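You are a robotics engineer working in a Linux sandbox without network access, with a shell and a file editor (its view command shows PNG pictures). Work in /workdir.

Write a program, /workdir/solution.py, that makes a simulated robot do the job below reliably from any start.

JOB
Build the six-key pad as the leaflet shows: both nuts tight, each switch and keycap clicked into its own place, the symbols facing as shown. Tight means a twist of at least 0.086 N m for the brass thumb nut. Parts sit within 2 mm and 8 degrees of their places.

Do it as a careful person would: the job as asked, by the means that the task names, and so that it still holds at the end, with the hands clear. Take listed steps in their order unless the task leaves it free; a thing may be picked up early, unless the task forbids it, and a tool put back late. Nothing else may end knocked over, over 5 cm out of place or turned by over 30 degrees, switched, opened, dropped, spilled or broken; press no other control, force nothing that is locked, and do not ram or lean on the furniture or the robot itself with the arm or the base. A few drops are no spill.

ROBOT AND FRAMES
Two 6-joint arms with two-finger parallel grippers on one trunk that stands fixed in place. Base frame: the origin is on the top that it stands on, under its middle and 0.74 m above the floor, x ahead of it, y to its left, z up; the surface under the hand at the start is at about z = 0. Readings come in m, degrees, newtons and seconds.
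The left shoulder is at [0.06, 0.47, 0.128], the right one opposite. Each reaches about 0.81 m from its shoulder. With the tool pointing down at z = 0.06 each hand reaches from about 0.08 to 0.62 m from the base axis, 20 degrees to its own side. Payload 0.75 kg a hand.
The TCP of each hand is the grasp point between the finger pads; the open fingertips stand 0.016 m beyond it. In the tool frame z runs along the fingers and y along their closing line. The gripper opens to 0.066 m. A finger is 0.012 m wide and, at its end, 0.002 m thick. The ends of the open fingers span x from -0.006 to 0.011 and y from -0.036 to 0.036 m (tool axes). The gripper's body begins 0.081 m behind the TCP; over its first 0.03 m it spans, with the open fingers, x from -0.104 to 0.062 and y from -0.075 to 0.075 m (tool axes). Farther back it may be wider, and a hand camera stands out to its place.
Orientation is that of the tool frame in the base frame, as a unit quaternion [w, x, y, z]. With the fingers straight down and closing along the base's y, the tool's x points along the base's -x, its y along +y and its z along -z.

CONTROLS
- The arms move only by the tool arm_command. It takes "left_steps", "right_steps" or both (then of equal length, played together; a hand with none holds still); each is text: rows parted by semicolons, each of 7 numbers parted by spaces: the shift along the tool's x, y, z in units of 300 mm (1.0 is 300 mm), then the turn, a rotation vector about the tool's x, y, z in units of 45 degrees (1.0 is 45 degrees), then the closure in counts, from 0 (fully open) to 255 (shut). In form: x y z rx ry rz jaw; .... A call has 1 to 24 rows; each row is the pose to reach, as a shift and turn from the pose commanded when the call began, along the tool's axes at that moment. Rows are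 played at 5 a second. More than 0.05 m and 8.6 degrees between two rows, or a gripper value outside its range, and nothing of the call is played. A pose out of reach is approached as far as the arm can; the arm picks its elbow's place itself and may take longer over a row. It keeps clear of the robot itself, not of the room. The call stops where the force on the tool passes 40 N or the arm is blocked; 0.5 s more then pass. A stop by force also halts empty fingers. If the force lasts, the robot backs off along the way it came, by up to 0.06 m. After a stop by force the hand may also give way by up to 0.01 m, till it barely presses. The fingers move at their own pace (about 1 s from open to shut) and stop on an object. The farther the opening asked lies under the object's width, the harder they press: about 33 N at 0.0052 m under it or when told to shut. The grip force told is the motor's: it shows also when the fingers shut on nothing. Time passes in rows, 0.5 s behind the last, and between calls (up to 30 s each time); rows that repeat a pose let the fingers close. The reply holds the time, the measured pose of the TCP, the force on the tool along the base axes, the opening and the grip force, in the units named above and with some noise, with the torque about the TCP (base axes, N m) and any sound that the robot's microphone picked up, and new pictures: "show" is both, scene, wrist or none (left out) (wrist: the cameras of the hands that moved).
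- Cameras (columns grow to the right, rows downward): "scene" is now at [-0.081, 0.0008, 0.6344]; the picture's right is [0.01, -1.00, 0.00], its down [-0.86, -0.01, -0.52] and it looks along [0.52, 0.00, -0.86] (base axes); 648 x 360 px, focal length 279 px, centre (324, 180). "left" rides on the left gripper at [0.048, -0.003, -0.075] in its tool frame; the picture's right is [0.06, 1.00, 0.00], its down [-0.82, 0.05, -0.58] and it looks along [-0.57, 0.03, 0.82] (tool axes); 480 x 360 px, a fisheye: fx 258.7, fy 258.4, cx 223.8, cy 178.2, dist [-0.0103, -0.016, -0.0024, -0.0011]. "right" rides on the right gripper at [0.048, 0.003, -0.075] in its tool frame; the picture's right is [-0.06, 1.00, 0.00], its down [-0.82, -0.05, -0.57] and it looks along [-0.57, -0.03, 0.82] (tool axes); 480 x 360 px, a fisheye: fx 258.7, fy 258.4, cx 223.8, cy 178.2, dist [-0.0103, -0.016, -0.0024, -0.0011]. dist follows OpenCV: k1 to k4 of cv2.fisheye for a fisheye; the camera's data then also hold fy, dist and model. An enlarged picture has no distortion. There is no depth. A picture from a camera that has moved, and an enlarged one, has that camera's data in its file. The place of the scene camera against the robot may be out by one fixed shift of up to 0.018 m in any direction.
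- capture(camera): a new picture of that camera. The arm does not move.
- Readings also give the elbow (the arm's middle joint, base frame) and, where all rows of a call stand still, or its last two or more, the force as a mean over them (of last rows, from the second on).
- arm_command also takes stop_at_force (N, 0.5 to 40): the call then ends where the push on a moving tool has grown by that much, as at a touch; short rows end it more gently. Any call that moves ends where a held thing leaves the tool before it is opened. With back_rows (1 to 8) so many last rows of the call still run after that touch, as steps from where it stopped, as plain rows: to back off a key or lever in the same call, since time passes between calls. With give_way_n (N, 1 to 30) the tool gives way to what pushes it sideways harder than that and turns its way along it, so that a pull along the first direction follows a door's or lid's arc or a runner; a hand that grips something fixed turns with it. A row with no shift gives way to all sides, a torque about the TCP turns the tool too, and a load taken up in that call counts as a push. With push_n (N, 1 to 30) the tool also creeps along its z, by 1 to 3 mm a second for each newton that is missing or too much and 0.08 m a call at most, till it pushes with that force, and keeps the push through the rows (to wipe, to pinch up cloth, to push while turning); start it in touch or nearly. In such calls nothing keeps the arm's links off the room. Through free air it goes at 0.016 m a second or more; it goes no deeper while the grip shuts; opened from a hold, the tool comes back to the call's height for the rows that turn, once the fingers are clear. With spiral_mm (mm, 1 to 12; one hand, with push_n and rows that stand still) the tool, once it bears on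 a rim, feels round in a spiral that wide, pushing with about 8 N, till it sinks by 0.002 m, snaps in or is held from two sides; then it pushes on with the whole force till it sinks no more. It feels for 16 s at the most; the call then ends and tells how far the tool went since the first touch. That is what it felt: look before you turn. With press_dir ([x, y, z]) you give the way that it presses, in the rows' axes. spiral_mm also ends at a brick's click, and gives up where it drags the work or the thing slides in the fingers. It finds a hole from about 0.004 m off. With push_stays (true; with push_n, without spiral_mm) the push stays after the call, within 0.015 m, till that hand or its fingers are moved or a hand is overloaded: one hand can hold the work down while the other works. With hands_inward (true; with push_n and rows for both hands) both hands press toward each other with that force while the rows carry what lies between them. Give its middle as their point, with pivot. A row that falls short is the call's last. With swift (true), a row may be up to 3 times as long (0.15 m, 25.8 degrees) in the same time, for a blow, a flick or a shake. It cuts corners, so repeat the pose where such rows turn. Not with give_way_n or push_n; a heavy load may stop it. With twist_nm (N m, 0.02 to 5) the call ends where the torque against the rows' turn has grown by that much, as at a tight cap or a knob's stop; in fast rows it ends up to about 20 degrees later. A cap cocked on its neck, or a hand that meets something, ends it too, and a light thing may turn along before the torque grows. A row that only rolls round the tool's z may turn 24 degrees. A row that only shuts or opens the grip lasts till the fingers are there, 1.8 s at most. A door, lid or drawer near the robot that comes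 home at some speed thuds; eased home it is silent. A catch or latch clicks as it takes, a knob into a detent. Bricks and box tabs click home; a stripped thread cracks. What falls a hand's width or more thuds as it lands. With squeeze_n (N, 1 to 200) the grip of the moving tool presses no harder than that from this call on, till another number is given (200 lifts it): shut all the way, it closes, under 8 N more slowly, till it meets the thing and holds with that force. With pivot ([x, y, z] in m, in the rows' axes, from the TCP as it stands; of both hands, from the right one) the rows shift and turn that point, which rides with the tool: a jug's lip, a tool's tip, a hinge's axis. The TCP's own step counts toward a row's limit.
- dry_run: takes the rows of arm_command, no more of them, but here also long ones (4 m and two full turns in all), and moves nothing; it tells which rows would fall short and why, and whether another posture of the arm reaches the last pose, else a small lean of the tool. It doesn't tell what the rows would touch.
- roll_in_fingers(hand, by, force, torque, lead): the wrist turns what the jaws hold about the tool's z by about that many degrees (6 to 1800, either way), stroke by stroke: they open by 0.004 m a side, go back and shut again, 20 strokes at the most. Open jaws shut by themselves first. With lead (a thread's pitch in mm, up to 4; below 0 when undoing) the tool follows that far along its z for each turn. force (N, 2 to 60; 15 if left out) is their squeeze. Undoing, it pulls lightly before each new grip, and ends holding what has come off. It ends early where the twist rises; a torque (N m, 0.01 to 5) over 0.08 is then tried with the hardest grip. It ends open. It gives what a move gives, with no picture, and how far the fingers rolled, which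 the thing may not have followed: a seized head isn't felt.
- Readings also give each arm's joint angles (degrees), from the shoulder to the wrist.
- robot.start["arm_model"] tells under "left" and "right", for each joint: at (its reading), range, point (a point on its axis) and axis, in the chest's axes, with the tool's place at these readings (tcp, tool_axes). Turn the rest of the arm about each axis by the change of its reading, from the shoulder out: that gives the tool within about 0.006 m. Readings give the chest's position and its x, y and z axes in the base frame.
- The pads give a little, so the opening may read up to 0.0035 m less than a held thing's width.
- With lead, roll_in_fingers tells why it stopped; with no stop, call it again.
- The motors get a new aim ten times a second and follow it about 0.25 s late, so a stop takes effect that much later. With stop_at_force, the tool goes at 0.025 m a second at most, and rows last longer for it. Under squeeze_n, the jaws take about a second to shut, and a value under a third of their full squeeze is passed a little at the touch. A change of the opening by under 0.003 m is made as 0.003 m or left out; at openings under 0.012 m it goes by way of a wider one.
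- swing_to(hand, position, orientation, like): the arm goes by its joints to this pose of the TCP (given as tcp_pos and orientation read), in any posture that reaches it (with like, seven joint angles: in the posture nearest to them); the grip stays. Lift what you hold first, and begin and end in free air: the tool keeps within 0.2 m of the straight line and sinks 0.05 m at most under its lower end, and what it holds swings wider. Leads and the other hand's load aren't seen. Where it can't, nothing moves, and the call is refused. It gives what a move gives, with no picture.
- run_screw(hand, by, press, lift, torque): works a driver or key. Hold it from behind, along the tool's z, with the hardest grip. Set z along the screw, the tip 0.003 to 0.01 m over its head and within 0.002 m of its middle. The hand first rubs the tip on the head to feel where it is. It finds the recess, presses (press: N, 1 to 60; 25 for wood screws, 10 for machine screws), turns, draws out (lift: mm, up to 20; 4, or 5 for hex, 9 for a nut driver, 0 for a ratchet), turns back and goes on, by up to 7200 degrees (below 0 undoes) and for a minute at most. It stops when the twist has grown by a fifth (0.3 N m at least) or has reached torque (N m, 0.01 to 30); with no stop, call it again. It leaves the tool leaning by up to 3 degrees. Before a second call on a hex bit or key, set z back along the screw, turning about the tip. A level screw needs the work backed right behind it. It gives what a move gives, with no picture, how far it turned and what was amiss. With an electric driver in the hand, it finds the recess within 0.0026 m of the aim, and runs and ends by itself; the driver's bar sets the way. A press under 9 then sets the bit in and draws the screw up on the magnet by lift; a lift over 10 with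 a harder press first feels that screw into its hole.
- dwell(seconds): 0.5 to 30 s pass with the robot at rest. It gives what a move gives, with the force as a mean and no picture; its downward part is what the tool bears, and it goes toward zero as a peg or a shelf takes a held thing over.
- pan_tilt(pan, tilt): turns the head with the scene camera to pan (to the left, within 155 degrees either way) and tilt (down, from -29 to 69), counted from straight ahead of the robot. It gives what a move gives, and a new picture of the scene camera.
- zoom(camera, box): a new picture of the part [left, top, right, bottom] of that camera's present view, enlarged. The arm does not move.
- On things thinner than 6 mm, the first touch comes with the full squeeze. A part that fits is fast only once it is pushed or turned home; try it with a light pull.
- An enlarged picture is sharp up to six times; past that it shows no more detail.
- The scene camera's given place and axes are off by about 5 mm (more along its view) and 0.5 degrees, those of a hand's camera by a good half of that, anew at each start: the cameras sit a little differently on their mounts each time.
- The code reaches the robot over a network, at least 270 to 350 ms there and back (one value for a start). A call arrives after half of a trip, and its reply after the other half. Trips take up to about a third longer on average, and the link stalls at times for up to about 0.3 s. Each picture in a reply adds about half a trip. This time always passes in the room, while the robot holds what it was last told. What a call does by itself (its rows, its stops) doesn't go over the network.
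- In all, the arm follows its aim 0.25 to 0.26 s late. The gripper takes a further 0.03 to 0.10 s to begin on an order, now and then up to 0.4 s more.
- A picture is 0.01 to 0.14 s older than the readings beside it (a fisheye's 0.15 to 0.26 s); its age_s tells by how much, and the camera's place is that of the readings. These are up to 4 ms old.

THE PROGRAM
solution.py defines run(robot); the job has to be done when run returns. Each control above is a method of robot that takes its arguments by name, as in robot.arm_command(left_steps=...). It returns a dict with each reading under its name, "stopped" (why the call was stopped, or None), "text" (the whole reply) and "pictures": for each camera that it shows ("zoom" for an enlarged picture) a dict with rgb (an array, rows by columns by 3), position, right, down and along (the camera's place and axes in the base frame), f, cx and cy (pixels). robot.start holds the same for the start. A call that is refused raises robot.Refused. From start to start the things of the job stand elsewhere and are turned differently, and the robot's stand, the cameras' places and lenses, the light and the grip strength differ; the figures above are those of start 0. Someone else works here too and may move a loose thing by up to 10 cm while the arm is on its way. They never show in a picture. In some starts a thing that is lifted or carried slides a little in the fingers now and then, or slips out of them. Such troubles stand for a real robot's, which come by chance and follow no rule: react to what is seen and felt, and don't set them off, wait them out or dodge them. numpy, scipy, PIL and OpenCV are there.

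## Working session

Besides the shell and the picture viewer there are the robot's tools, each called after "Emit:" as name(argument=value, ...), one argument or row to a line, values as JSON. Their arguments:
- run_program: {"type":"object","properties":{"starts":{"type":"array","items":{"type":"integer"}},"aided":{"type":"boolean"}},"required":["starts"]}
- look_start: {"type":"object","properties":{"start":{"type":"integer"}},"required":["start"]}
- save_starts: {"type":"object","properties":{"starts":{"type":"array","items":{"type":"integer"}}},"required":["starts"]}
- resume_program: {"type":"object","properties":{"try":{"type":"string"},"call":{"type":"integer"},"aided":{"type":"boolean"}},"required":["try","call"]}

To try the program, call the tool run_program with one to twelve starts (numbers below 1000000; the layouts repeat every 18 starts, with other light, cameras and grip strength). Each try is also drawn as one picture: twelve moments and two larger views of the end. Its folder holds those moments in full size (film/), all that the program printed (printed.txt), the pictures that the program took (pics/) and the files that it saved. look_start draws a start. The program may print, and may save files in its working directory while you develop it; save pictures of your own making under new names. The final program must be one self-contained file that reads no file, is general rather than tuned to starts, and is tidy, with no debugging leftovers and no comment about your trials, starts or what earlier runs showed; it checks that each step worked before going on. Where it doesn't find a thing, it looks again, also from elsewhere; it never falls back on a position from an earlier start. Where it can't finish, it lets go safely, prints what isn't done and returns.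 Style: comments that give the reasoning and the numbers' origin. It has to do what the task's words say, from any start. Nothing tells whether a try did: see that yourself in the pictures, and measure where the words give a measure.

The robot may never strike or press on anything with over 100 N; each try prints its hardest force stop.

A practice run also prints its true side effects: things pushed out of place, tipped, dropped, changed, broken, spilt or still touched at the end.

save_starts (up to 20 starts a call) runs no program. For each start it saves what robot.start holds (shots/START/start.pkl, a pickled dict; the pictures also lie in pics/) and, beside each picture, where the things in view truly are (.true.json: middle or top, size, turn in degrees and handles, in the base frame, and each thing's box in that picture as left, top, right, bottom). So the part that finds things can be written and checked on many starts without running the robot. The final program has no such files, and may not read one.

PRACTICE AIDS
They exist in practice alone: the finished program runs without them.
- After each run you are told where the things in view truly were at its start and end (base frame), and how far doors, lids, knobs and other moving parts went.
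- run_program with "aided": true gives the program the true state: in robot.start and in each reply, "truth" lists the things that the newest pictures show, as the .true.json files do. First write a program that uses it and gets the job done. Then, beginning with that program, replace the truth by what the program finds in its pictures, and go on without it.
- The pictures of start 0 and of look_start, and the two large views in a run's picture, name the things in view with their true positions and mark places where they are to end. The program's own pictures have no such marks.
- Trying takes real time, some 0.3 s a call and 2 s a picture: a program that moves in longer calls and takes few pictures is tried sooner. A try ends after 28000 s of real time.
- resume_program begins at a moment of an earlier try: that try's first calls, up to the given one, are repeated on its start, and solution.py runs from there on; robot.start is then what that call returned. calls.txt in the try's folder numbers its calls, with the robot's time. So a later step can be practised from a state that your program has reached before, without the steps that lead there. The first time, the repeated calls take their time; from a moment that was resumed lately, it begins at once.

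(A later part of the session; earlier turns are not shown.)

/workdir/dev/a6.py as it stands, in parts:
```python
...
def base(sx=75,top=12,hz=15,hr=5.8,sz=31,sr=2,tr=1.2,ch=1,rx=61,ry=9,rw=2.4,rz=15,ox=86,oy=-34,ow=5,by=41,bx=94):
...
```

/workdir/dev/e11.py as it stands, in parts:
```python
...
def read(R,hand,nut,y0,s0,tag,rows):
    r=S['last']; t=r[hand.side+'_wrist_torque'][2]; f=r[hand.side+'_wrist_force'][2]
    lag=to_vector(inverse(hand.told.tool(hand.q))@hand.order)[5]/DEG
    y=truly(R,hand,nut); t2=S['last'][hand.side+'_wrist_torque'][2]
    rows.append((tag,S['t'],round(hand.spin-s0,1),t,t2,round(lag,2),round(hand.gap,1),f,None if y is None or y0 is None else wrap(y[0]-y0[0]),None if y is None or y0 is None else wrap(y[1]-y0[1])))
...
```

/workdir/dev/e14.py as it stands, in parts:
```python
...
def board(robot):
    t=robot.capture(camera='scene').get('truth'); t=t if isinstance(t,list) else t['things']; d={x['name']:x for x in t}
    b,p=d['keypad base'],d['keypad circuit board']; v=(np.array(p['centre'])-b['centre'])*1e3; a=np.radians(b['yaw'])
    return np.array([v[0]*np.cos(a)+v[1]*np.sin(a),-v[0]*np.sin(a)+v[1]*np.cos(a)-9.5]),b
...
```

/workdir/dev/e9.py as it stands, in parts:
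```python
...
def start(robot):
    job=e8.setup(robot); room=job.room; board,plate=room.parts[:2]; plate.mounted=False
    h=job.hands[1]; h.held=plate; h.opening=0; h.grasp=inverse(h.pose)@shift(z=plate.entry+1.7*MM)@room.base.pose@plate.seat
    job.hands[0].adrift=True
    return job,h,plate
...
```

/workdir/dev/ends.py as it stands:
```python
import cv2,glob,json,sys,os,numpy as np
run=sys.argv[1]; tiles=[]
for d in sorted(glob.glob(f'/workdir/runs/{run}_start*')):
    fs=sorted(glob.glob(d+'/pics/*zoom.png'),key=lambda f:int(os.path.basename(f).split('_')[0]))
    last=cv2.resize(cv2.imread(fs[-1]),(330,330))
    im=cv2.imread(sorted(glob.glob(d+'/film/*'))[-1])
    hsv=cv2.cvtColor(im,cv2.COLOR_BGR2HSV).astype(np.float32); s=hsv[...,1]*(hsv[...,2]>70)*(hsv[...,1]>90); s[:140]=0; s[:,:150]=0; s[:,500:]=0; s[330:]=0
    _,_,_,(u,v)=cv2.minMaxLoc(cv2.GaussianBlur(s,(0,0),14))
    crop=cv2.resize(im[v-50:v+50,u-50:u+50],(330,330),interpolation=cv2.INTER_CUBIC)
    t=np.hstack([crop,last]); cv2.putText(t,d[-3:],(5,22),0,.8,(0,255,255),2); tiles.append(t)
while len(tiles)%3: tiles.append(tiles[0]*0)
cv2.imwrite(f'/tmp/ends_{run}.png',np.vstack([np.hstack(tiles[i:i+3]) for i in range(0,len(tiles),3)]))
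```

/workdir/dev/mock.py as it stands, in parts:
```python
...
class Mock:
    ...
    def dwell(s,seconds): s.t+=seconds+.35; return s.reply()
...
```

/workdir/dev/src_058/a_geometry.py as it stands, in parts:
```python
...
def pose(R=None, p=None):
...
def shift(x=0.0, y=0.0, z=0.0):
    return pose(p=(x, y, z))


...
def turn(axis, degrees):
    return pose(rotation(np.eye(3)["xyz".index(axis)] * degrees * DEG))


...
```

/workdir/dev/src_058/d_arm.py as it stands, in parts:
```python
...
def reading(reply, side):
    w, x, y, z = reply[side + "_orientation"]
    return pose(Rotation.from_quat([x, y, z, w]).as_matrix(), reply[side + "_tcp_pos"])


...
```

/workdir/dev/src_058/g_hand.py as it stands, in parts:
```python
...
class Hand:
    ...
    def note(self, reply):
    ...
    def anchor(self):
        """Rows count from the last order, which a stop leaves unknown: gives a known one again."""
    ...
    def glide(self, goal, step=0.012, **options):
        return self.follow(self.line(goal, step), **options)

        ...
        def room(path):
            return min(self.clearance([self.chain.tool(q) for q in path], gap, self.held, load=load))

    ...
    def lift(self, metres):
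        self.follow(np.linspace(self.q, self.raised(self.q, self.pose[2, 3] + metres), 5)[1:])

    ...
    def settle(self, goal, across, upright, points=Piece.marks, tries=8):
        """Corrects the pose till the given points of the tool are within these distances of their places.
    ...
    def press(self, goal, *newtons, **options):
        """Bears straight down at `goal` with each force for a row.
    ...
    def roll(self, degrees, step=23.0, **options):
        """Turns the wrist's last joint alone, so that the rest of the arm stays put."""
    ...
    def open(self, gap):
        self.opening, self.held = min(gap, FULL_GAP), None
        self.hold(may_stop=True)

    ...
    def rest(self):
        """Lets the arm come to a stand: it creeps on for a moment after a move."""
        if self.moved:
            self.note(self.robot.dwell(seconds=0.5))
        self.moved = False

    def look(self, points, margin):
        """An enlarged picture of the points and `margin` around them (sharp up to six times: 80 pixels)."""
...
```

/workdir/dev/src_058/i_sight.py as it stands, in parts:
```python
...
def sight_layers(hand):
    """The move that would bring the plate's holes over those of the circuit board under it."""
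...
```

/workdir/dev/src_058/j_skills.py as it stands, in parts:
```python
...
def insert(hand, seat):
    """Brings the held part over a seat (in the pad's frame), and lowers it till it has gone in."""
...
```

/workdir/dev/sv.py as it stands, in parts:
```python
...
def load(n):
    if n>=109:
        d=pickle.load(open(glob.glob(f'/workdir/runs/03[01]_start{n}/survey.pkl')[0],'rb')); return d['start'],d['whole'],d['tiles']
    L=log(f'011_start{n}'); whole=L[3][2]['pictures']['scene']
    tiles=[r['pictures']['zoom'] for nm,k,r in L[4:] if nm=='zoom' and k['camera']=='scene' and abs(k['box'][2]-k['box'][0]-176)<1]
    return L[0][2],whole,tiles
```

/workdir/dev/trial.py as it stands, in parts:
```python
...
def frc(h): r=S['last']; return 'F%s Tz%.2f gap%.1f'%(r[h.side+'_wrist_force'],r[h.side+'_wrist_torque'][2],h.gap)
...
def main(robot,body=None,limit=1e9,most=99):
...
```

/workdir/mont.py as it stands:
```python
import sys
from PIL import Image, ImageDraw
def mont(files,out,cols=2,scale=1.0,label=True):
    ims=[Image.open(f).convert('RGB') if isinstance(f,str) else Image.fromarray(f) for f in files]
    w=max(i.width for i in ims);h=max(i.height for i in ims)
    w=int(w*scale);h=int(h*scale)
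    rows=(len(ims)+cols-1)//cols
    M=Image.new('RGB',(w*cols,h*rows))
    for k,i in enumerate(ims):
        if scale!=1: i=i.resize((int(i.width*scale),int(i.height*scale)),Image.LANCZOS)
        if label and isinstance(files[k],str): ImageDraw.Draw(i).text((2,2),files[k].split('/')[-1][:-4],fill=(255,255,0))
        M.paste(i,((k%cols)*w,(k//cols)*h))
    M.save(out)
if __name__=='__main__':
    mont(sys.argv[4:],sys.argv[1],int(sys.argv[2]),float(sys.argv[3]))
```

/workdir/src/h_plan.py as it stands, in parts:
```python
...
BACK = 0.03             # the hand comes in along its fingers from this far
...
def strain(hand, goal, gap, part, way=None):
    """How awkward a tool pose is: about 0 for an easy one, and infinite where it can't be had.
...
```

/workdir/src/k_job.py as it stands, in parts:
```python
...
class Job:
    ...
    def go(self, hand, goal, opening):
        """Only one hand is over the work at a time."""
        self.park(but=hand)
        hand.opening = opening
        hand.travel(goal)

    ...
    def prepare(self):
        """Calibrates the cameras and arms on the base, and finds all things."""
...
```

```bash
cd /workdir; cat >> dev/e14.py <<'E'
def eases(robot,n=70,start=328,side=1):
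    robot.start=dict(pickle.load(open('/workdir/shots/%d/start.pkl'%start,'rb')))
    job=k_job.Job(robot); h=job.hands[side]; r=robot.dwell(seconds=.5); h.note(r); h.opening=0
    h.order=reading(r,h.side); h.adrift=True; h.anchor(); out=open('stress.txt','w')
    for i in range(n):
        if i%3==0:
            v,b=board(robot)
            print(i,'gap %.1f'%h.gap,S['last'][h.side+'_wrist_force'],(h.pose[:3,3]*1e3).round(1),'board',v.round(1),b['centre'],b['yaw'],b['tilt'],file=out,flush=True)
            if np.abs(v).max()>2.2: print('locked by',i); return
        h.press(h.pose,6,12,12); h.roll(-40*(-1)**i,15); h.glide(h.pose)
    print('no lock in',n)
E
cat > solution.py <<'E'
import sys
sys.path.insert(0,'/workdir/dev')
def run(robot):
    import trial,e14
    trial.main(robot,e14.eases)
E
```

```text
(no output)
```

Emit:
resume_program(
  try="069_start328",
  call=267,
  aided=true,
)

```text
start 328: the program ran to its end; ended at 676 s after 237 calls; force stops 0; side effects: wj pad plate is still touched; wj pad nut0 is still touched; picture: runs/074_start328/film.png
truly, at the start (base frame, m): keypad base middle [0.145, -0.07, 0.016], turned -84.0 degrees; keypad circuit board middle [0.367, 0.205, 0.016], turned -90.0 degrees; switch plate middle [0.295, -0.283, 0.003], turned -91.0 degrees; brass thumb nut middle [0.273, -0.014, 0.006], turned -109.0 degrees; brass thumb nut middle [0.325, 0.061, 0.006], turned -45.0 degrees; red key switch middle [0.067, 0.182, 0.008], turned -17.0 degrees; yellow key switch middle [0.136, 0.131, 0.008], turned -140.0 degrees; blue key switch middle [0.13, 0.083, 0.008], turned 107.0 degrees; brown key switch middle [0.125, 0.293, 0.008], turned 137.0 degrees; green key switch middle [0.439, 0.126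, 0.008], turned -42.0 degrees; purple key switch middle [0.205, 0.295, 0.008], turned 146.0 degrees; white keycap middle [0.319, -0.415, 0.006], turned 166.0 degrees; teal keycap middle [0.229, -0.202, 0.006], turned 166.0 degrees; grey keycap middle [0.039, -0.273, 0.006], turned 150.0 degrees; orange keycap middle [0.242, -0.329, 0.006], turned -53.0 degrees; black keycap middle [0.414, -0.141, 0.006], turned 118.0 degrees
truly, at the end (base frame, m): keypad base middle [0.145, -0.071, 0.016], turned -84.0 degrees; keypad circuit board middle [0.154, -0.07, 0.021], turned -84.0 degrees; switch plate middle [0.145, -0.071, 0.023], turned -84.0 degrees; brass thumb nut middle [0.137, 0.004, 0.035], turned 107.0 degrees; brass thumb nut middle [0.325, 0.061, 0.006], turned -45.0 degrees; red key switch middle [0.067, 0.182, 0.008], turned -17.0 degrees; yellow key switch middle [0.136, 0.131, 0.008], turned -140.0 degrees; blue key switch middle [0.13, 0.083, 0.008], turned 107.0 degrees; brown key switch middle [0.125, 0.293, 0.008], turned 137.0 degrees; green key switch middle [0.439, 0.126, 0.008], turned -42.0 degrees; purple key switch middle [0.205, 0.295, 0.008], turned 146.0 degrees; teal keycap middle [0.229, -0.202, 0.006], turned 166.0 degrees; grey keycap middle [0.039, -0.273, 0.006], turned 150.0 degrees; orange keycap middle [0.242, -0.329, 0.006], turned -53.0 degrees; black keycap middle [0.414, -0.141, 0.006], turned 118.0 degrees; pink keycap middle [0.343, -0.161, 0.006], turned 128.0 degrees
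no lock in 70
sim 676 s, real 1077 s, cpu 2 s, calls 236
```

```bash
cd /workdir; d=$(ls -d runs/* | tail -1); echo $d; cut -c1-130 $d/stress.txt
```

```text
runs/074_start328
0 gap 15.7 [0.2, 0.0, -1.8] [144.6  -1.6  33.6] board [-1.  -0.3] [0.145, -0.071, 0.016] -84.0 0
3 gap 15.7 [0.4, -0.6, -1.9] [142.3  -2.9  32.8] board [-0.2 -1.4] [0.145, -0.071, 0.016] -84.0 0
6 gap 15.7 [0.1, 0.1, -0.4] [144.3  -1.9  32.4] board [-0.2 -1.4] [0.145, -0.071, 0.016] -84.0 0
9 gap 15.7 [0.3, -0.2, -2.3] [142.2  -2.9  32.3] board [-0.2 -1.4] [0.145, -0.071, 0.016] -84.0 0
12 gap 15.7 [-0.1, 3.3, -0.7] [144.4  -1.9  31.9] board [-0.2 -1.4] [0.145, -0.071, 0.016] -84.0 0
15 gap 15.7 [-0.4, -1.2, -0.8] [142.   -2.6  32. ] board [-0.2 -1.4] [0.145, -0.071, 0.016] -84.0 0
18 gap 15.7 [-0.4, -1.2, -0.8] [144.1  -1.6  31.6] board [-0.2 -1.4] [0.145, -0.071, 0.016] -84.0 0
21 gap 15.7 [-0.7, -0.3, 0.0] [142.1  -2.5  31.4] board [-0.2 -1.4] [0.145, -0.071, 0.016] -84.0 0
24 gap 15.7 [-0.2, 4.8, 1.6] [144.2  -1.7  30.7] board [-0.2 -1.4] [0.145, -0.071, 0.016] -84.0 0
27 gap 15.7 [1.4, 4.8, 3.6] [142.1  -2.5  28.4] board [-0.2 -1.4] [0.145, -0.071, 0.016] -84.0 0
30 gap 15.7 [-0.5, -3.1, 0.8] [144.3  -1.4  26.7] board [-0.1 -0.4] [0.145, -0.071, 0.016] -84.0 0
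33 gap 15.7 [0.8, 2.8, 0.5] [142.   -2.2  26.3] board [-0.1 -0.4] [0.145, -0.071, 0.016] -84.0 0
36 gap 15.7 [0.2, 0.2, 0.1] [144.3  -1.   26.1] board [-0.1 -0.4] [0.145, -0.071, 0.016] -84.0 0
39 gap 15.7 [0.4, 4.9, 0.3] [141.9  -2.   26.3] board [-0.1 -0.4] [0.145, -0.071, 0.016] -84.0 0
42 gap 15.7 [1.2, 3.9, 2.6] [144.3  -0.7  26.3] board [-0.1 -0.4] [0.145, -0.071, 0.016] -84.0 0
45 gap 15.7 [0.7, 1.5, 1.0] [141.3  -1.4  26.3] board [-0.1 -0.4] [0.145, -0.071, 0.016] -84.0 0
48 gap 15.7 [1.1, 5.8, 4.7] [144.2  -0.3  26.2] board [-0.1 -0.4] [0.145, -0.071, 0.016] -84.0 0
51 gap 15.7 [0.8, 2.7, 1.4] [140.5  -0.4  26.4] board [-0.1 -0.4] [0.145, -0.071, 0.016] -84.0 0
54 gap 15.7 [-0.4, 0.6, -0.1] [144.2   1.3  26.1] board [-0.1 -0.4] [0.145, -0.071, 0.016] -84.0 0
57 gap 15.7 [1.3, 2.2, 1.0] [139.8   1.2  26.4] board [-0.1 -0.4] [0.145, -0.071, 0.016] -84.0 0
60 gap 15.7 [0.2, 3.9, 1.2] [144.5   3.2  26. ] board [-0.1 -0.4] [0.145, -0.071, 0.016] -84.0 0
63 gap 15.7 [0.3, 0.6, 0.6] [139.5   1.9  26.3] board [-0.1 -0.4] [0.145, -0.071, 0.016] -84.0 0
66 gap 15.7 [0.7, 4.2, 2.0] [144.5   3.4  26.1] board [-0.1 -0.4] [0.145, -0.071, 0.016] -84.0 0
69 gap 15.7 [0.5, 2.3, 4.5] [139.4   2.3  26.2] board [-0.1 -0.4] [0.145, -0.071, 0.016] -84.0 0
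```

```bash
cd /workdir && grep -n "def board_shape" -A22 src/b_shapes.py; grep -n "def base_shape" -A16 src/b_shapes.py; grep -n "def choose_seat" -B1 -A32 src/h_plan.py; grep -n "def vantages" -A22 src/*.py | cut -d- -f3- | head -40; tail -2 runs/059_start319/calls.txt runs/069_start328/calls.txt; python mont.py /tmp/m.png 3 1.2 runs/069_start328/pics/{115,119,335}_zoom.png
```

```text
134:def board_shape():
135-    top = BOARD_THICK
136-    s = rings_shape(STUD_X + KEY_X).solid(rect(170, 32, 0), rect(170, 32, top))
137-    s.solid(rect(34, 20, 0, -43, 24), rect(34, 20, top, -43, 24))      # the tab
138-    s.solid(rect(28, 13, top, -43, 27), rect(28, 13, 5, -43, 27))      # the socket and the chip on it
139-    s.solid(rect(110, 8, -1.8), rect(110, 8, 0))                       # the switches' sockets underneath
140-    outline = np.array([(85, 16), (-26, 16), (-26, 34), (-60, 34), (-60, 16), (-85, 16), (-85, -16), (85, -16)])
141-    for z in (0, top):
142-        s.loop(np.c_[outline, np.full(8, z)])
143-    return s
144-
145-
146-def plate_shape():
147-    top, hole = PLATE_THICK, 14.24
148-    s = Shape().box(170, 32, 0, top)
149-    for x in STUD_X:
150-        s.loop(ring(2.2, top, x, n=16))
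151-    for x in KEY_X:
152-        s.loop(rect(hole, hole, top, x))
153-    # The holes can be seen through: only two rails and the bars between them hide anything.
154-    ends = np.r_[-85, np.add.outer(KEY_X, (-hole / 2, hole / 2)).ravel(), 85].reshape(-1, 2)
155-    bars = [(b - a, 32, (a + b) / 2, 0) for a, b in ends]
156-    rails = [(170, 16 - hole / 2, 0, side * (8 + hole / 4)) for side in (-1, 1)]
110:def base_shape():
111-    foot, rim, deck = rounded(189.8, 83.9, 8, 1), rounded(189.8, 83.9, 8, 12), rounded(186.2, 80.1, 6.5, DECK_Z)
112-    s = Shape().solid(foot, rim, deck)
113-    # The chamfer's edges count only against the table: the near ones are faint and mislead.
114-    for i in range(len(rim)):
115-        wall, chamfer = (unit(np.cross(rim[i] - rim[i - 1], up)) for up in ((0, 0, 1), deck[i] - rim[i]))
116-        s.line(rim[i - 1], rim[i], np.r_[wall, chamfer]).line(deck[i - 1], deck[i], np.r_[chamfer, 0, 0, 1])
117-    for y in (-9, 9):
118-        s.box(120, 3.1, DECK_Z, 18.7, y=y)
119-    for x in STUD_X:
120-        s.prism(ring(6.03, DECK_Z, x, n=6), ring(6.03, 18.9, x, n=6))
121-        s.prism(ring(2.05, SEAT_Z, x, n=12), ring(2.05, STUD_TOP - 1.1, x, n=12), True, (False, False))
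122-        s.prism(ring(2.05, STUD_TOP - 1.1, x, n=12), ring(1.22, STUD_TOP, x, n=12), True, (False, True))
123-    return s.loop(rect(170.2, 5.15, DECK_Z + 0.05, y=-33.95))
124-
125-
126-def rings_shape(places):
112-
113:def choose_seat(hand, part, tool, width):
114-    """The strain at the least awkward of a part's like-looking seats, and that seat in the pad's frame."""
115-    best, height = (np.inf, None), release_height(part, tool, width)
116-    if height > part.landing:
117-        return best
118-    for yaw in np.linspace(0, 360, 1 if isinstance(part, Board) else min(part.turns, 12), endpoint=False):
119-        seat = part.seat @ turn("z", yaw)
120-        # On switches and caps the jaws close across the row, where there is room.
121-        if isinstance(part, (Board, Nut)) or abs((seat @ tool)[1, 1]) > 0.7:
122-            goal = shift(z=height) @ hand.room.base.pose @ seat @ tool
123-            best = min(best, (strain(hand, goal, width + 8, part, part.entry + 0.012), seat), key=lambda pair: pair[0])
124-    return best
125-
126-
127-def best_grasp(hands, part, T, purpose, limit=np.inf):
128-    """The least costly grasp of a part at pose T, or None."""
129-    low = apply(T, part.shape.corners)[:, 2].min()
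130-    if low < 1.5 * MM:      # it lies on the table, whatever the cameras make of its height
131-        T = shift(z=-low) @ T
132-    best = None
133-    for cost, width, tool in holds(part, T, purpose):
134-        cost += 5 * sum(distance(T @ tool, bad) < 5 * MM and angle(T @ tool, bad) < 8 for bad in part.bad_grasps)
135-        for hand in hands:
136-            for spare in (12, 8, 5):        # mm by which the jaws open wider than the part
137-                total = cost + (12 - spare) / 5
138-                if total >= limit:
139-                    break
140-                total += strain(hand, T @ tool, width + spare, part)
141-                if total < limit and purpose == "seat":
142-                    total += choose_seat(hand, part, tool, width)[0]
143-                if total < limit:
144-                    if not hand.allows(T @ tool, width + spare):
145-                        break
src/i_sight.py:10:def vantages(hand, point, turns, aims, margin):
    """For each turn of the hand (yaw, pitch, roll), a free pose from which its camera sees a point.

    Each aim is a distance, and how far ahead of the fingers' direction the point lies (as a sine).
    """
    for yaw, pitch, roll in turns:
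        R = turn("z", bearing(point - hand.shoulder) + yaw) @ DOWN @ turn("y", pitch) @ turn("x", roll)
        for span, ahead in aims:
            goal = shift(*point - apply(R, hand.camera[:3, 3] + span * unit(np.array([-ahead, 0, 0.9])))) @ R
            if hand.joints(goal) is not None and min(hand.clearance([goal], FULL_GAP)) > margin:
                yield goal
                break


def sight_landmark(hand, sightings):
    """Looks at the bare base from all round, and calibrates the arm by what it sees."""
    base, own = hand.room.base, 0
    turns = ((0, 0, 0), (-45, 10, -15), (-100, -10, 15), (-150, 0, 0), (0, -15, 0), (45, -15, 15), (100, 10, -15),
             (150, 0, 10), (20, 20, 0), (-20, 20, 20))
    aims = ((0.18, 0.42), (0.22, 0.42), (0.26, 0.3), (0.26, 0.6), (0.3, 0.8))
    for goal in vantages(hand, apply(base.pose, (0, 0, DECK_Z * MM)), turns, aims, 0.025):
        hand.travel(goal, 0.025)
        picture = hand.look(apply(base.pose, base.shape.corners), 0.03 if own < 3 else 0.015)tail: option used in invalid context -- 2
```

View /tmp/m.png

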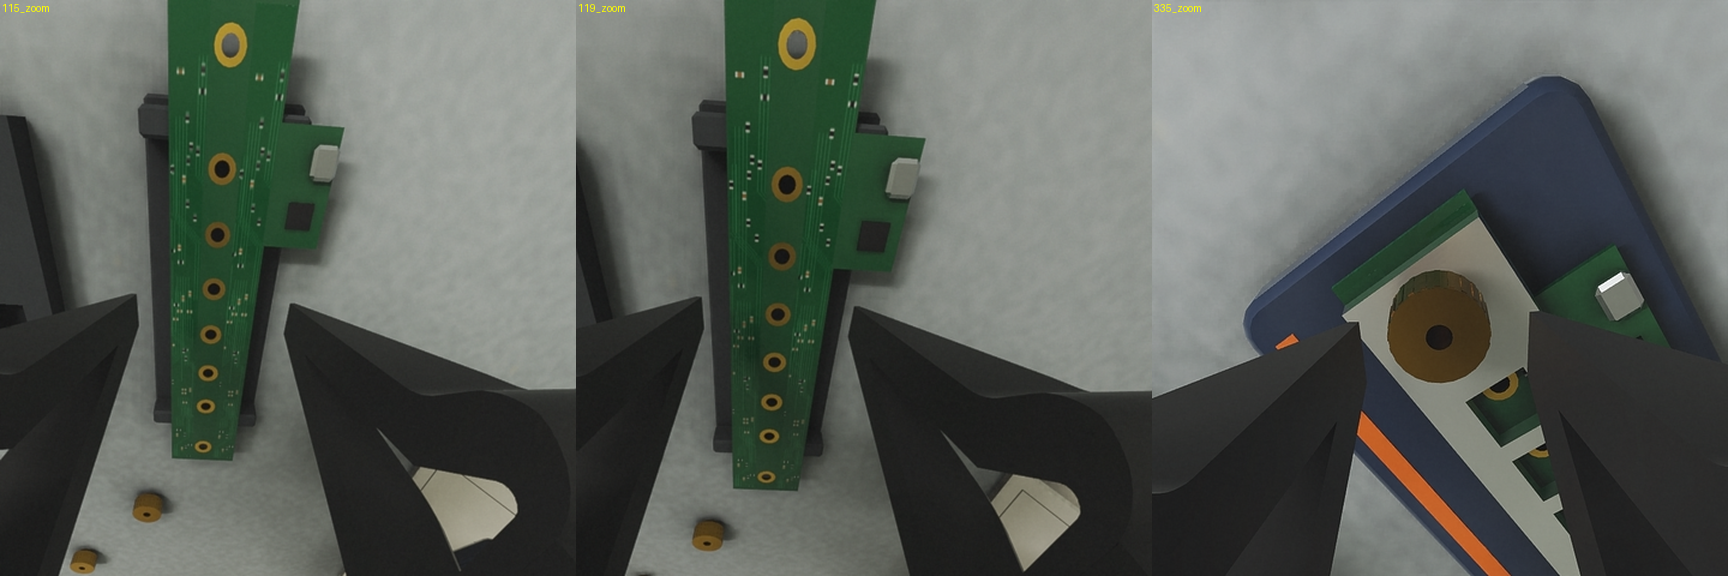

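```bash
cd /workdir && tail -n1 runs/059_start319/calls.txt; tail -n1 runs/069_start328/calls.txt; cat > dev/e15.py <<'E'
"""does a press on the tab free a jammed board? from the end of 069_start328 / 059_start319"""
from trial import *
from e14 import board as true_board
def setup(robot,n):
    state='/workdir/dev/state%d.pkl'%n
    robot.start=dict(pickle.load(open('/workdir/shots/%d/start.pkl'%n,'rb')))
    job=k_job.Job(robot); room=job.room; r=robot.dwell(seconds=.5)
    for h in job.hands: h.note(r); h.order=reading(r,h.side); h.adrift=True; h.opening=h.gap
    for p in room.parts[:3]: p.mounted=True
    if os.path.exists(state):
        st=pickle.load(open(state,'rb'))
        for h,(ch,cam) in zip(job.hands,st['hands']): h.chain,h.camera=ch,cam
        job.head.correction,job.head.centre=st['head']
        for t,T in zip([room.leaflet,room.tray,*room.stands,room.base,*room.parts],st['poses']): t.pose=T
        return job
    bare=room.base.shape; room.base.shape=room.pad(keys=False); room.base.shape.hulls=bare.hulls
    job.prepare(); room.base.shape=bare
    pickle.dump(dict(hands=[(h.chain,h.camera) for h in job.hands],head=(job.head.correction,job.head.centre),poses=[t.pose for t in [room.leaflet,room.tray,*room.stands,room.base,*room.parts]]),open(state,'wb'))
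    return job
def snap(h,pt,name,m=.03):
    p=h.look([pt],m); cv2.imwrite(name+'.png',p.rgb[...,::-1])
def tab(robot,n=328):
    job=setup(robot,n); room=job.room; board,plate=room.parts[:2]
    print('before',true_board(robot)[0].round(1))
    spots=[shift(-35*MM,31.5*MM,BOARD_THICK*MM)@turn('z',a)@DOWN for a in (0,180)]
    cost,h,tool=min(((strain(h,room.base.pose@board.seat@t,0,board),h,t) for h in job.hands for t in spots),key=lambda c:c[0])
    print(h.side,cost)
    job.go(h,room.base.pose@board.seat@tool@shift(z=-BACK),30)
    move=j_skills.sight_layers(h); goal=move@room.base.pose@board.seat@tool
    h.open(0); h.glide(shift(z=3*MM)@goal,5*MM); h.settle(shift(z=2*MM)@goal,.6*MM,MM); h.glide(goal,MM); h.rest(); start=h.pose
    snap(h,goal[:3,3],'touch')
    for force in (6,12,18,24,30,36,42):
        sunk=start[2,3]-h.pose[2,3]
        stop=h.press(shift(z=-sunk)@start,force-2,force,force,may_stop=True); h.rest(); v,b=true_board(robot)
        print(force,frc(h),'sunk %.1f'%((start[2,3]-h.pose[2,3])*1e3),'board',v.round(1),b['tilt'],stop); snap(h,goal[:3,3],'press%d'%force)
        if np.abs(v).max()<1.6 or stop or h.push>33: break
    h.glide(h.pose); h.lift(.025); h.open(30); j_skills.sight_layers(h); print('after',true_board(robot)[0].round(1))
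E
cat > solution.py <<'E'
import sys
sys.path.insert(0,'/workdir/dev')
def run(robot):
    import trial,e15
    trial.main(robot,e15.tab)
E
grep -n "def strain" -A20 src/h_plan.py
```

```text
453 665.7 s arm_command
461 629.5 s arm_command
87:def strain(hand, goal, gap, part, way=None):
88-    """How awkward a tool pose is: about 0 for an easy one, and infinite where it can't be had.
89-
90-    The hand comes along its fingers, or straight down by `way` metres.
91-    """
92-    before = goal @ shift(z=-BACK) if way is None else shift(z=way) @ goal
93-    if max(hand.stretch(goal), hand.stretch(before)) > 0.602:
94-        return np.inf
95-    room, height = hand.clearance([goal, pose(goal[:3, :3], (goal[:3, 3] + before[:3, 3]) / 2), before], gap, part)
96-    if room < 0.4 * MM - part.leeway * (way is None) or height < -0.3 * MM:
97-        return np.inf
98-    q = hand.joints(goal)
99-    if q is None or hand.joints(before) is None:
100-        return np.inf
101-    excess = np.array([(hand.stretch(goal) - 0.53) / 0.028, (40 - q[4]) / 10, abs(q[3]) / 70, abs(q[5]) / 250,
102-                       (10 - hand.headroom(q)) / 4, (4 * MM - room) / (1.8 * MM), (0.6 * MM - height) / MM])
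103-    return float((excess.clip(0) ** 2).sum())
104-
105-
106-def release_height(part, tool, width):
107-    """Fingertips that reach far under a board have to let it go higher up on the studs."""
```

Emit:
resume_program(
  try="069_start328",
  call=461,
  aided=true,
)

```text
start 328: the program ran to its end; ended at 974 s after 215 calls; force stops 0; side effects: none; picture: runs/075_start328/film.png
truly, at the start (base frame, m): keypad base middle [0.145, -0.07, 0.016], turned -84.0 degrees; keypad circuit board middle [0.367, 0.205, 0.016], turned -90.0 degrees; switch plate middle [0.295, -0.283, 0.003], turned -91.0 degrees; brass thumb nut middle [0.273, -0.014, 0.006], turned -109.0 degrees; brass thumb nut middle [0.325, 0.061, 0.006], turned -45.0 degrees; red key switch middle [0.067, 0.182, 0.008], turned -17.0 degrees; yellow key switch middle [0.136, 0.131, 0.008], turned -140.0 degrees; blue key switch middle [0.13, 0.083, 0.008], turned 107.0 degrees; brown key switch middle [0.125, 0.293, 0.008], turned 137.0 degrees; green key switch middle [0.439, 0.126, 0.008], turned -42.0 degrees; purple key switch middle [0.205, 0.295, 0.008], turned 146.0 degrees; white keycap middle [0.319, -0.415, 0.006], turned 166.0 degrees; teal keycap middle [0.229, -0.202, 0.006], turned 166.0 degrees; grey keycap middle [0.039, -0.273, 0.006], turned 150.0 degrees; orange keycap middle [0.242, -0.329, 0.006], turned -53.0 degrees; black keycap middle [0.414, -0.141, 0.006], turned 118.0 degrees
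truly, at the end (base frame, m): keypad base middle [0.146, -0.064, 0.016], turned -84.0 degrees; keypad circuit board middle [0.154, -0.06, 0.021], turned -84.0 degrees; switch plate middle [0.145, -0.064, 0.023], turned -84.0 degrees; brass thumb nut middle [0.138, 0.011, 0.034], turned 168.0 degrees; brass thumb nut middle [0.325, 0.061, 0.006], turned -45.0 degrees; red key switch middle [0.067, 0.182, 0.008], turned -17.0 degrees; yellow key switch middle [0.136, 0.131, 0.008], turned -140.0 degrees; blue key switch middle [0.13, 0.083, 0.008], turned 107.0 degrees; brown key switch middle [0.125, 0.293, 0.008], turned 137.0 degrees; green key switch middle [0.439, 0.126, 0.008], turned -42.0 degrees; purple key switch middle [0.205, 0.295, 0.008], turned 146.0 degrees; white keycap middle [0.319, -0.415, 0.006], turned 166.0 degrees; teal keycap middle [0.229, -0.202, 0.006], turned 166.0 degrees; grey keycap middle [0.039, -0.273, 0.006], turned 150.0 degrees; orange keycap middle [0.242, -0.329, 0.006], turned -53.0 degrees; black keycap middle [0.414, -0.141, 0.006], turned 118.0 degrees
761s Looking again: the base was moved while the arms were calibrated on it.
before [-3.1 -1.1]
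left 0.0022207371531325257
6 F[1.3, -5.6, 9.9] Tz0.00 gap0.0 sunk 2.5 board [-3.1 -1.1] 0 None
12 F[0.2, -2.0, 13.8] Tz0.03 gap0.0 sunk 2.6 board [-3.1 -1.1] 0 None
18 F[0.1, -3.6, 17.9] Tz0.03 gap0.0 sunk 2.7 board [-3.1 -1.1] 0 None
24 F[-1.4, 5.4, 19.4] Tz0.01 gap0.0 sunk 2.7 board [-3.1 -1.1] 0 None
30 F[-1.0, 4.6, 22.3] Tz0.03 gap0.0 sunk 2.7 board [-3.1 -1.1] 0 None
36 F[-1.3, 4.2, 27.9] Tz0.05 gap0.0 sunk 2.8 board [-3.1 -1.1] 0 None
42 F[0.7, -2.0, 34.6] Tz0.05 gap0.0 sunk 2.8 board [-3.1 -1.1] 0 None
after [-3.1 -1.1]
sim 972 s, real 381 s, cpu 44 s, calls 214
```

```bash
cd /workdir/runs/075_start328 && python ../../mont.py /tmp/m.png 3 1.0 touch.png press6.png press42.png; grep -E "LAYERS|settle" trace.txt | tail -4 | cut -c1-120
```

```text
[ 169  928.0] LAYERS ov2 0.93/68 [-3.45 -0.82  0.01]
[ 176  938.4] settle [ 0.4  -0.14  1.06 -0.08  0.23 -0.2 ]
[ 213  971.9] LAYERS ov4 0.83/52 [-3.66 -0.29 -0.53]
```

View /tmp/m.png

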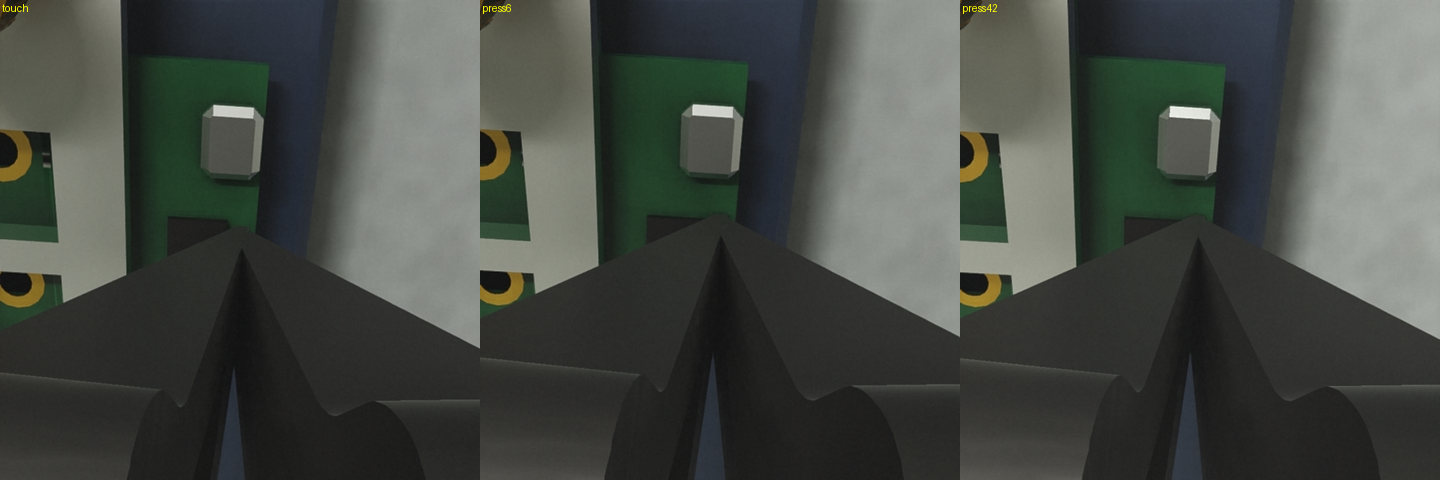

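```bash
cd /workdir && cp dev/solution_059.py solution.py && md5sum solution.py dev/solution_059.py runs/069_start334/solution.py runs/059_start322/solution.py && python -c "
import ast;t=ast.parse(open('solution.py').read());print(sorted({n.module if isinstance(n,ast.ImportFrom) else n.names[0].name for n in ast.walk(t) if isinstance(n,(ast.Import,ast.ImportFrom))}))" && grep -nE "\bopen\(['\"]|pickle|truth|/workdir|imwrite" solution.py; python dev/ends.py 069; grep -v "^The pad is built" runs/059_start*/printed.txt runs/069_start*/printed.txt | cut -c6-150
```

```text
dee748470705e6299957a0fcfd2b8760  solution.py
dee748470705e6299957a0fcfd2b8760  dev/solution_059.py
dee748470705e6299957a0fcfd2b8760  runs/069_start334/solution.py
dee748470705e6299957a0fcfd2b8760  runs/059_start322/solution.py
['contextlib', 'copy', 'cv2', 'functools', 'itertools', 'numpy', 'scipy.optimize', 'scipy.spatial', 'scipy.spatial.transform']
059_start315/printed.txt:The orange keycap: it is not home.
059_start317/printed.txt:The circuit board: stopped in row 11 (left hand): the held thing left the tool; the commanded pose is now the measured o
059_start317/printed.txt:The brown switch: stopped in row 21 (left hand): the held thing left the tool; the commanded pose is now the measured on
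059_start318/printed.txt:The red switch: the fingers do not get round it.
059_start319/printed.txt:Giving up: the circuit board is stuck askew on its studs.
059_start319/printed.txt:Not fitted: left thumb nut, right thumb nut, red switch, yellow switch, blue switch, brown switch, green switch, purple 
059_start320/printed.txt:The brown switch: stopped in row 3 (right hand): the held thing left the tool; the commanded pose is now the measured on
069_start325/printed.txt:The teal keycap: it is not home.
069_start326/printed.txt:The left thumb nut: the pad does not show around its seat.
069_start326/printed.txt:The red switch: stopped in row 9 (left hand): the held thing left the tool; the commanded pose is now the measured one.
069_start328/printed.txt:Giving up: the circuit board is stuck askew on its studs.
069_start328/printed.txt:Not fitted: left thumb nut, right thumb nut, red switch, yellow switch, blue switch, brown switch, green switch, purple 
069_start329/printed.txt:The switch plate: a straight move leaves the arm's reach.
069_start330/printed.txt:The purple switch: it is not where it was last seen.
069_start332/printed.txt:The left thumb nut: it does not show between the fingers.
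069_start332/printed.txt:The red switch: stopped in row 13 (left hand): the held thing left the tool; the commanded pose is now the measured one.
069_start332/printed.txt:The blue switch: stopped in row 7 (left hand): the held thing left the tool; the commanded pose is now the measured one.
069_start333/printed.txt:The circuit board: it is not where it was last seen.
069_start333/printed.txt:The circuit board: it is not where it was last seen.
069_start334/printed.txt:The pink keycap: it is not home.
```

View /tmp/ends_069.png

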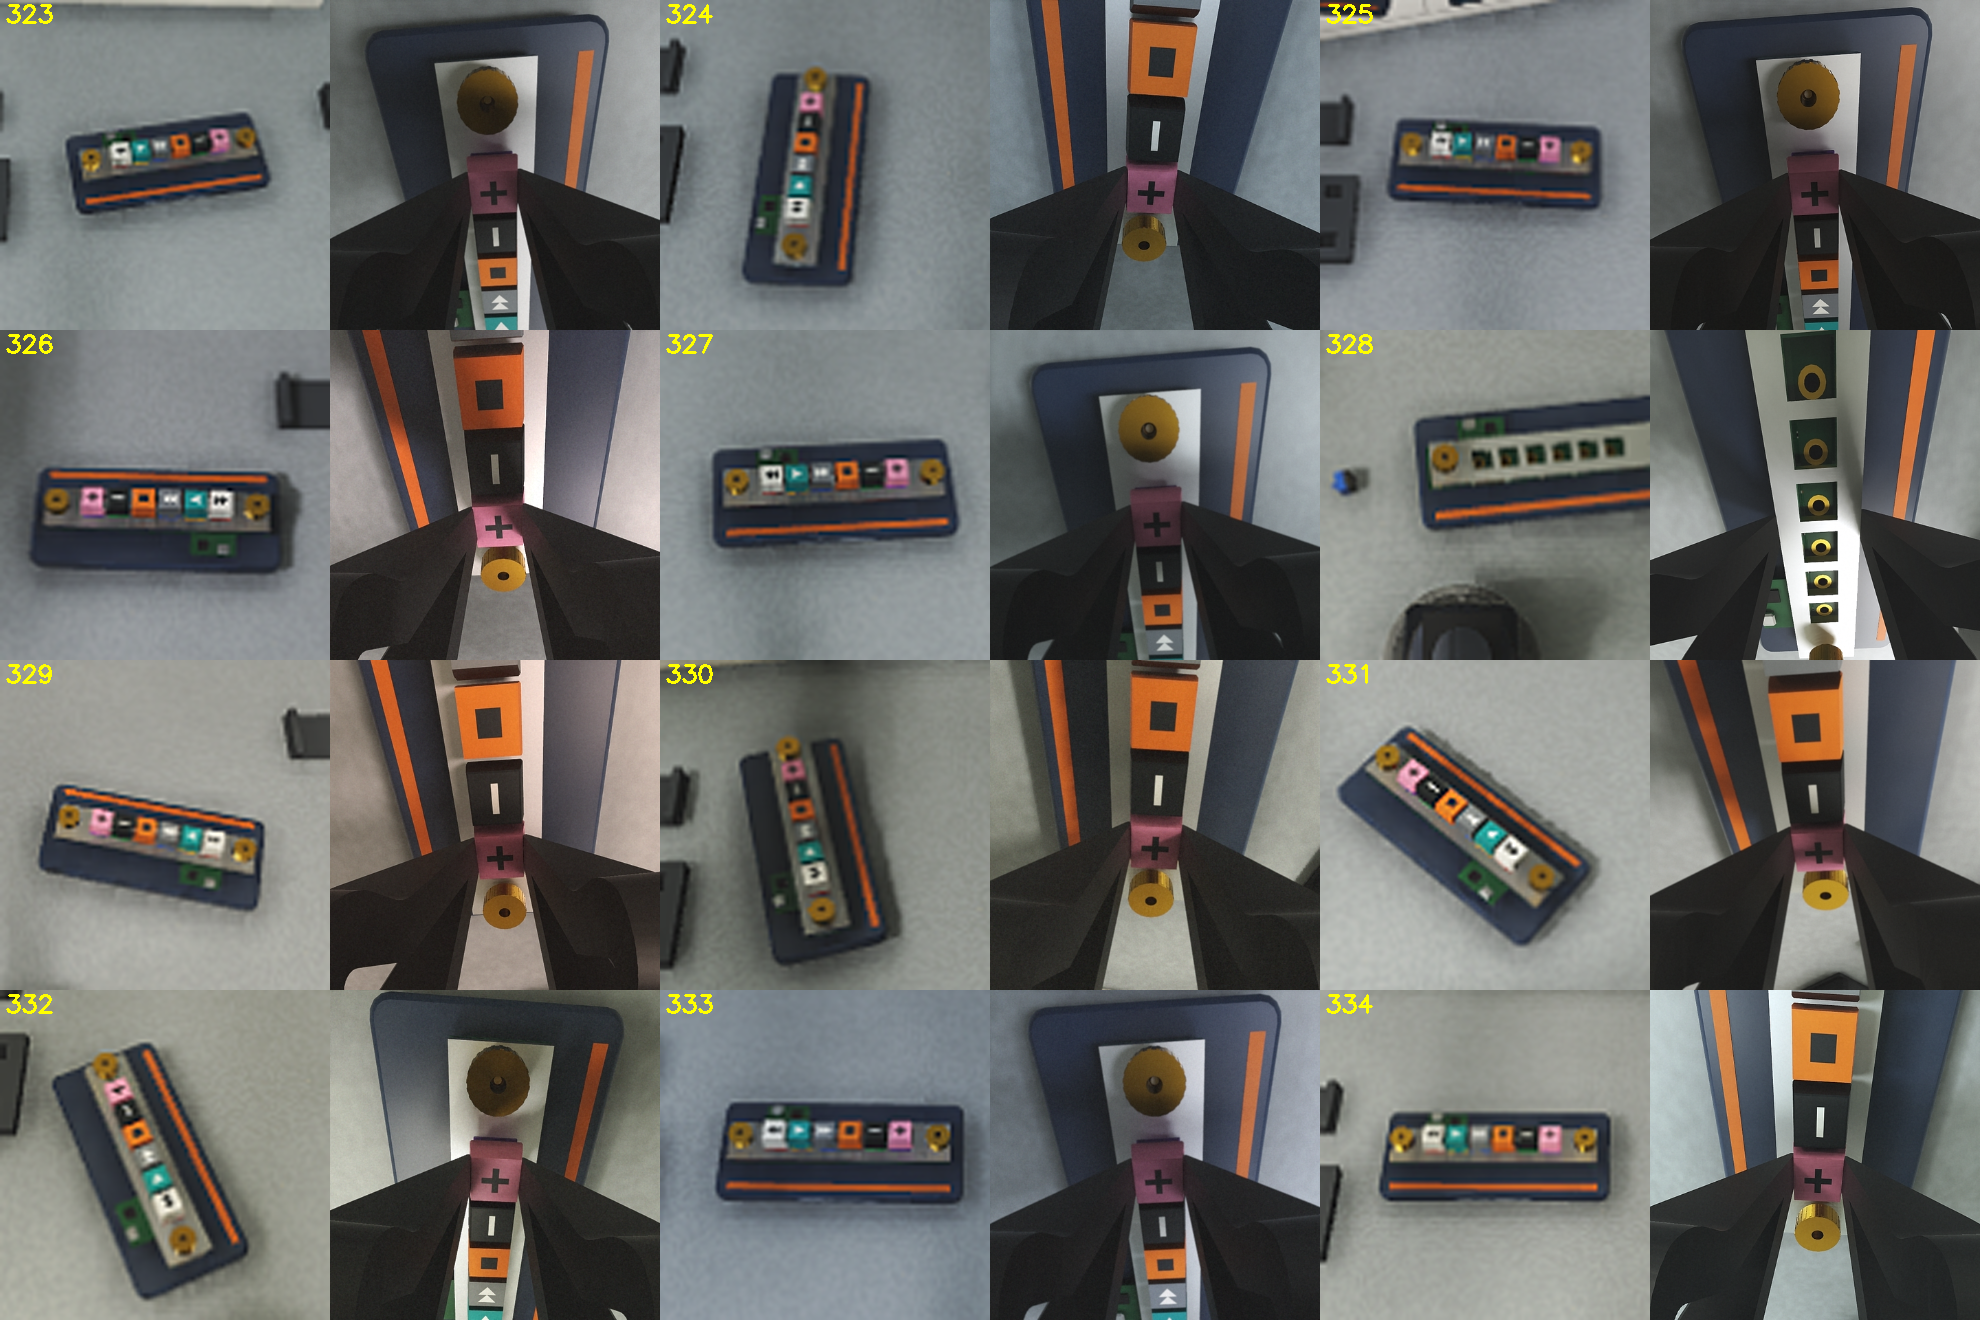

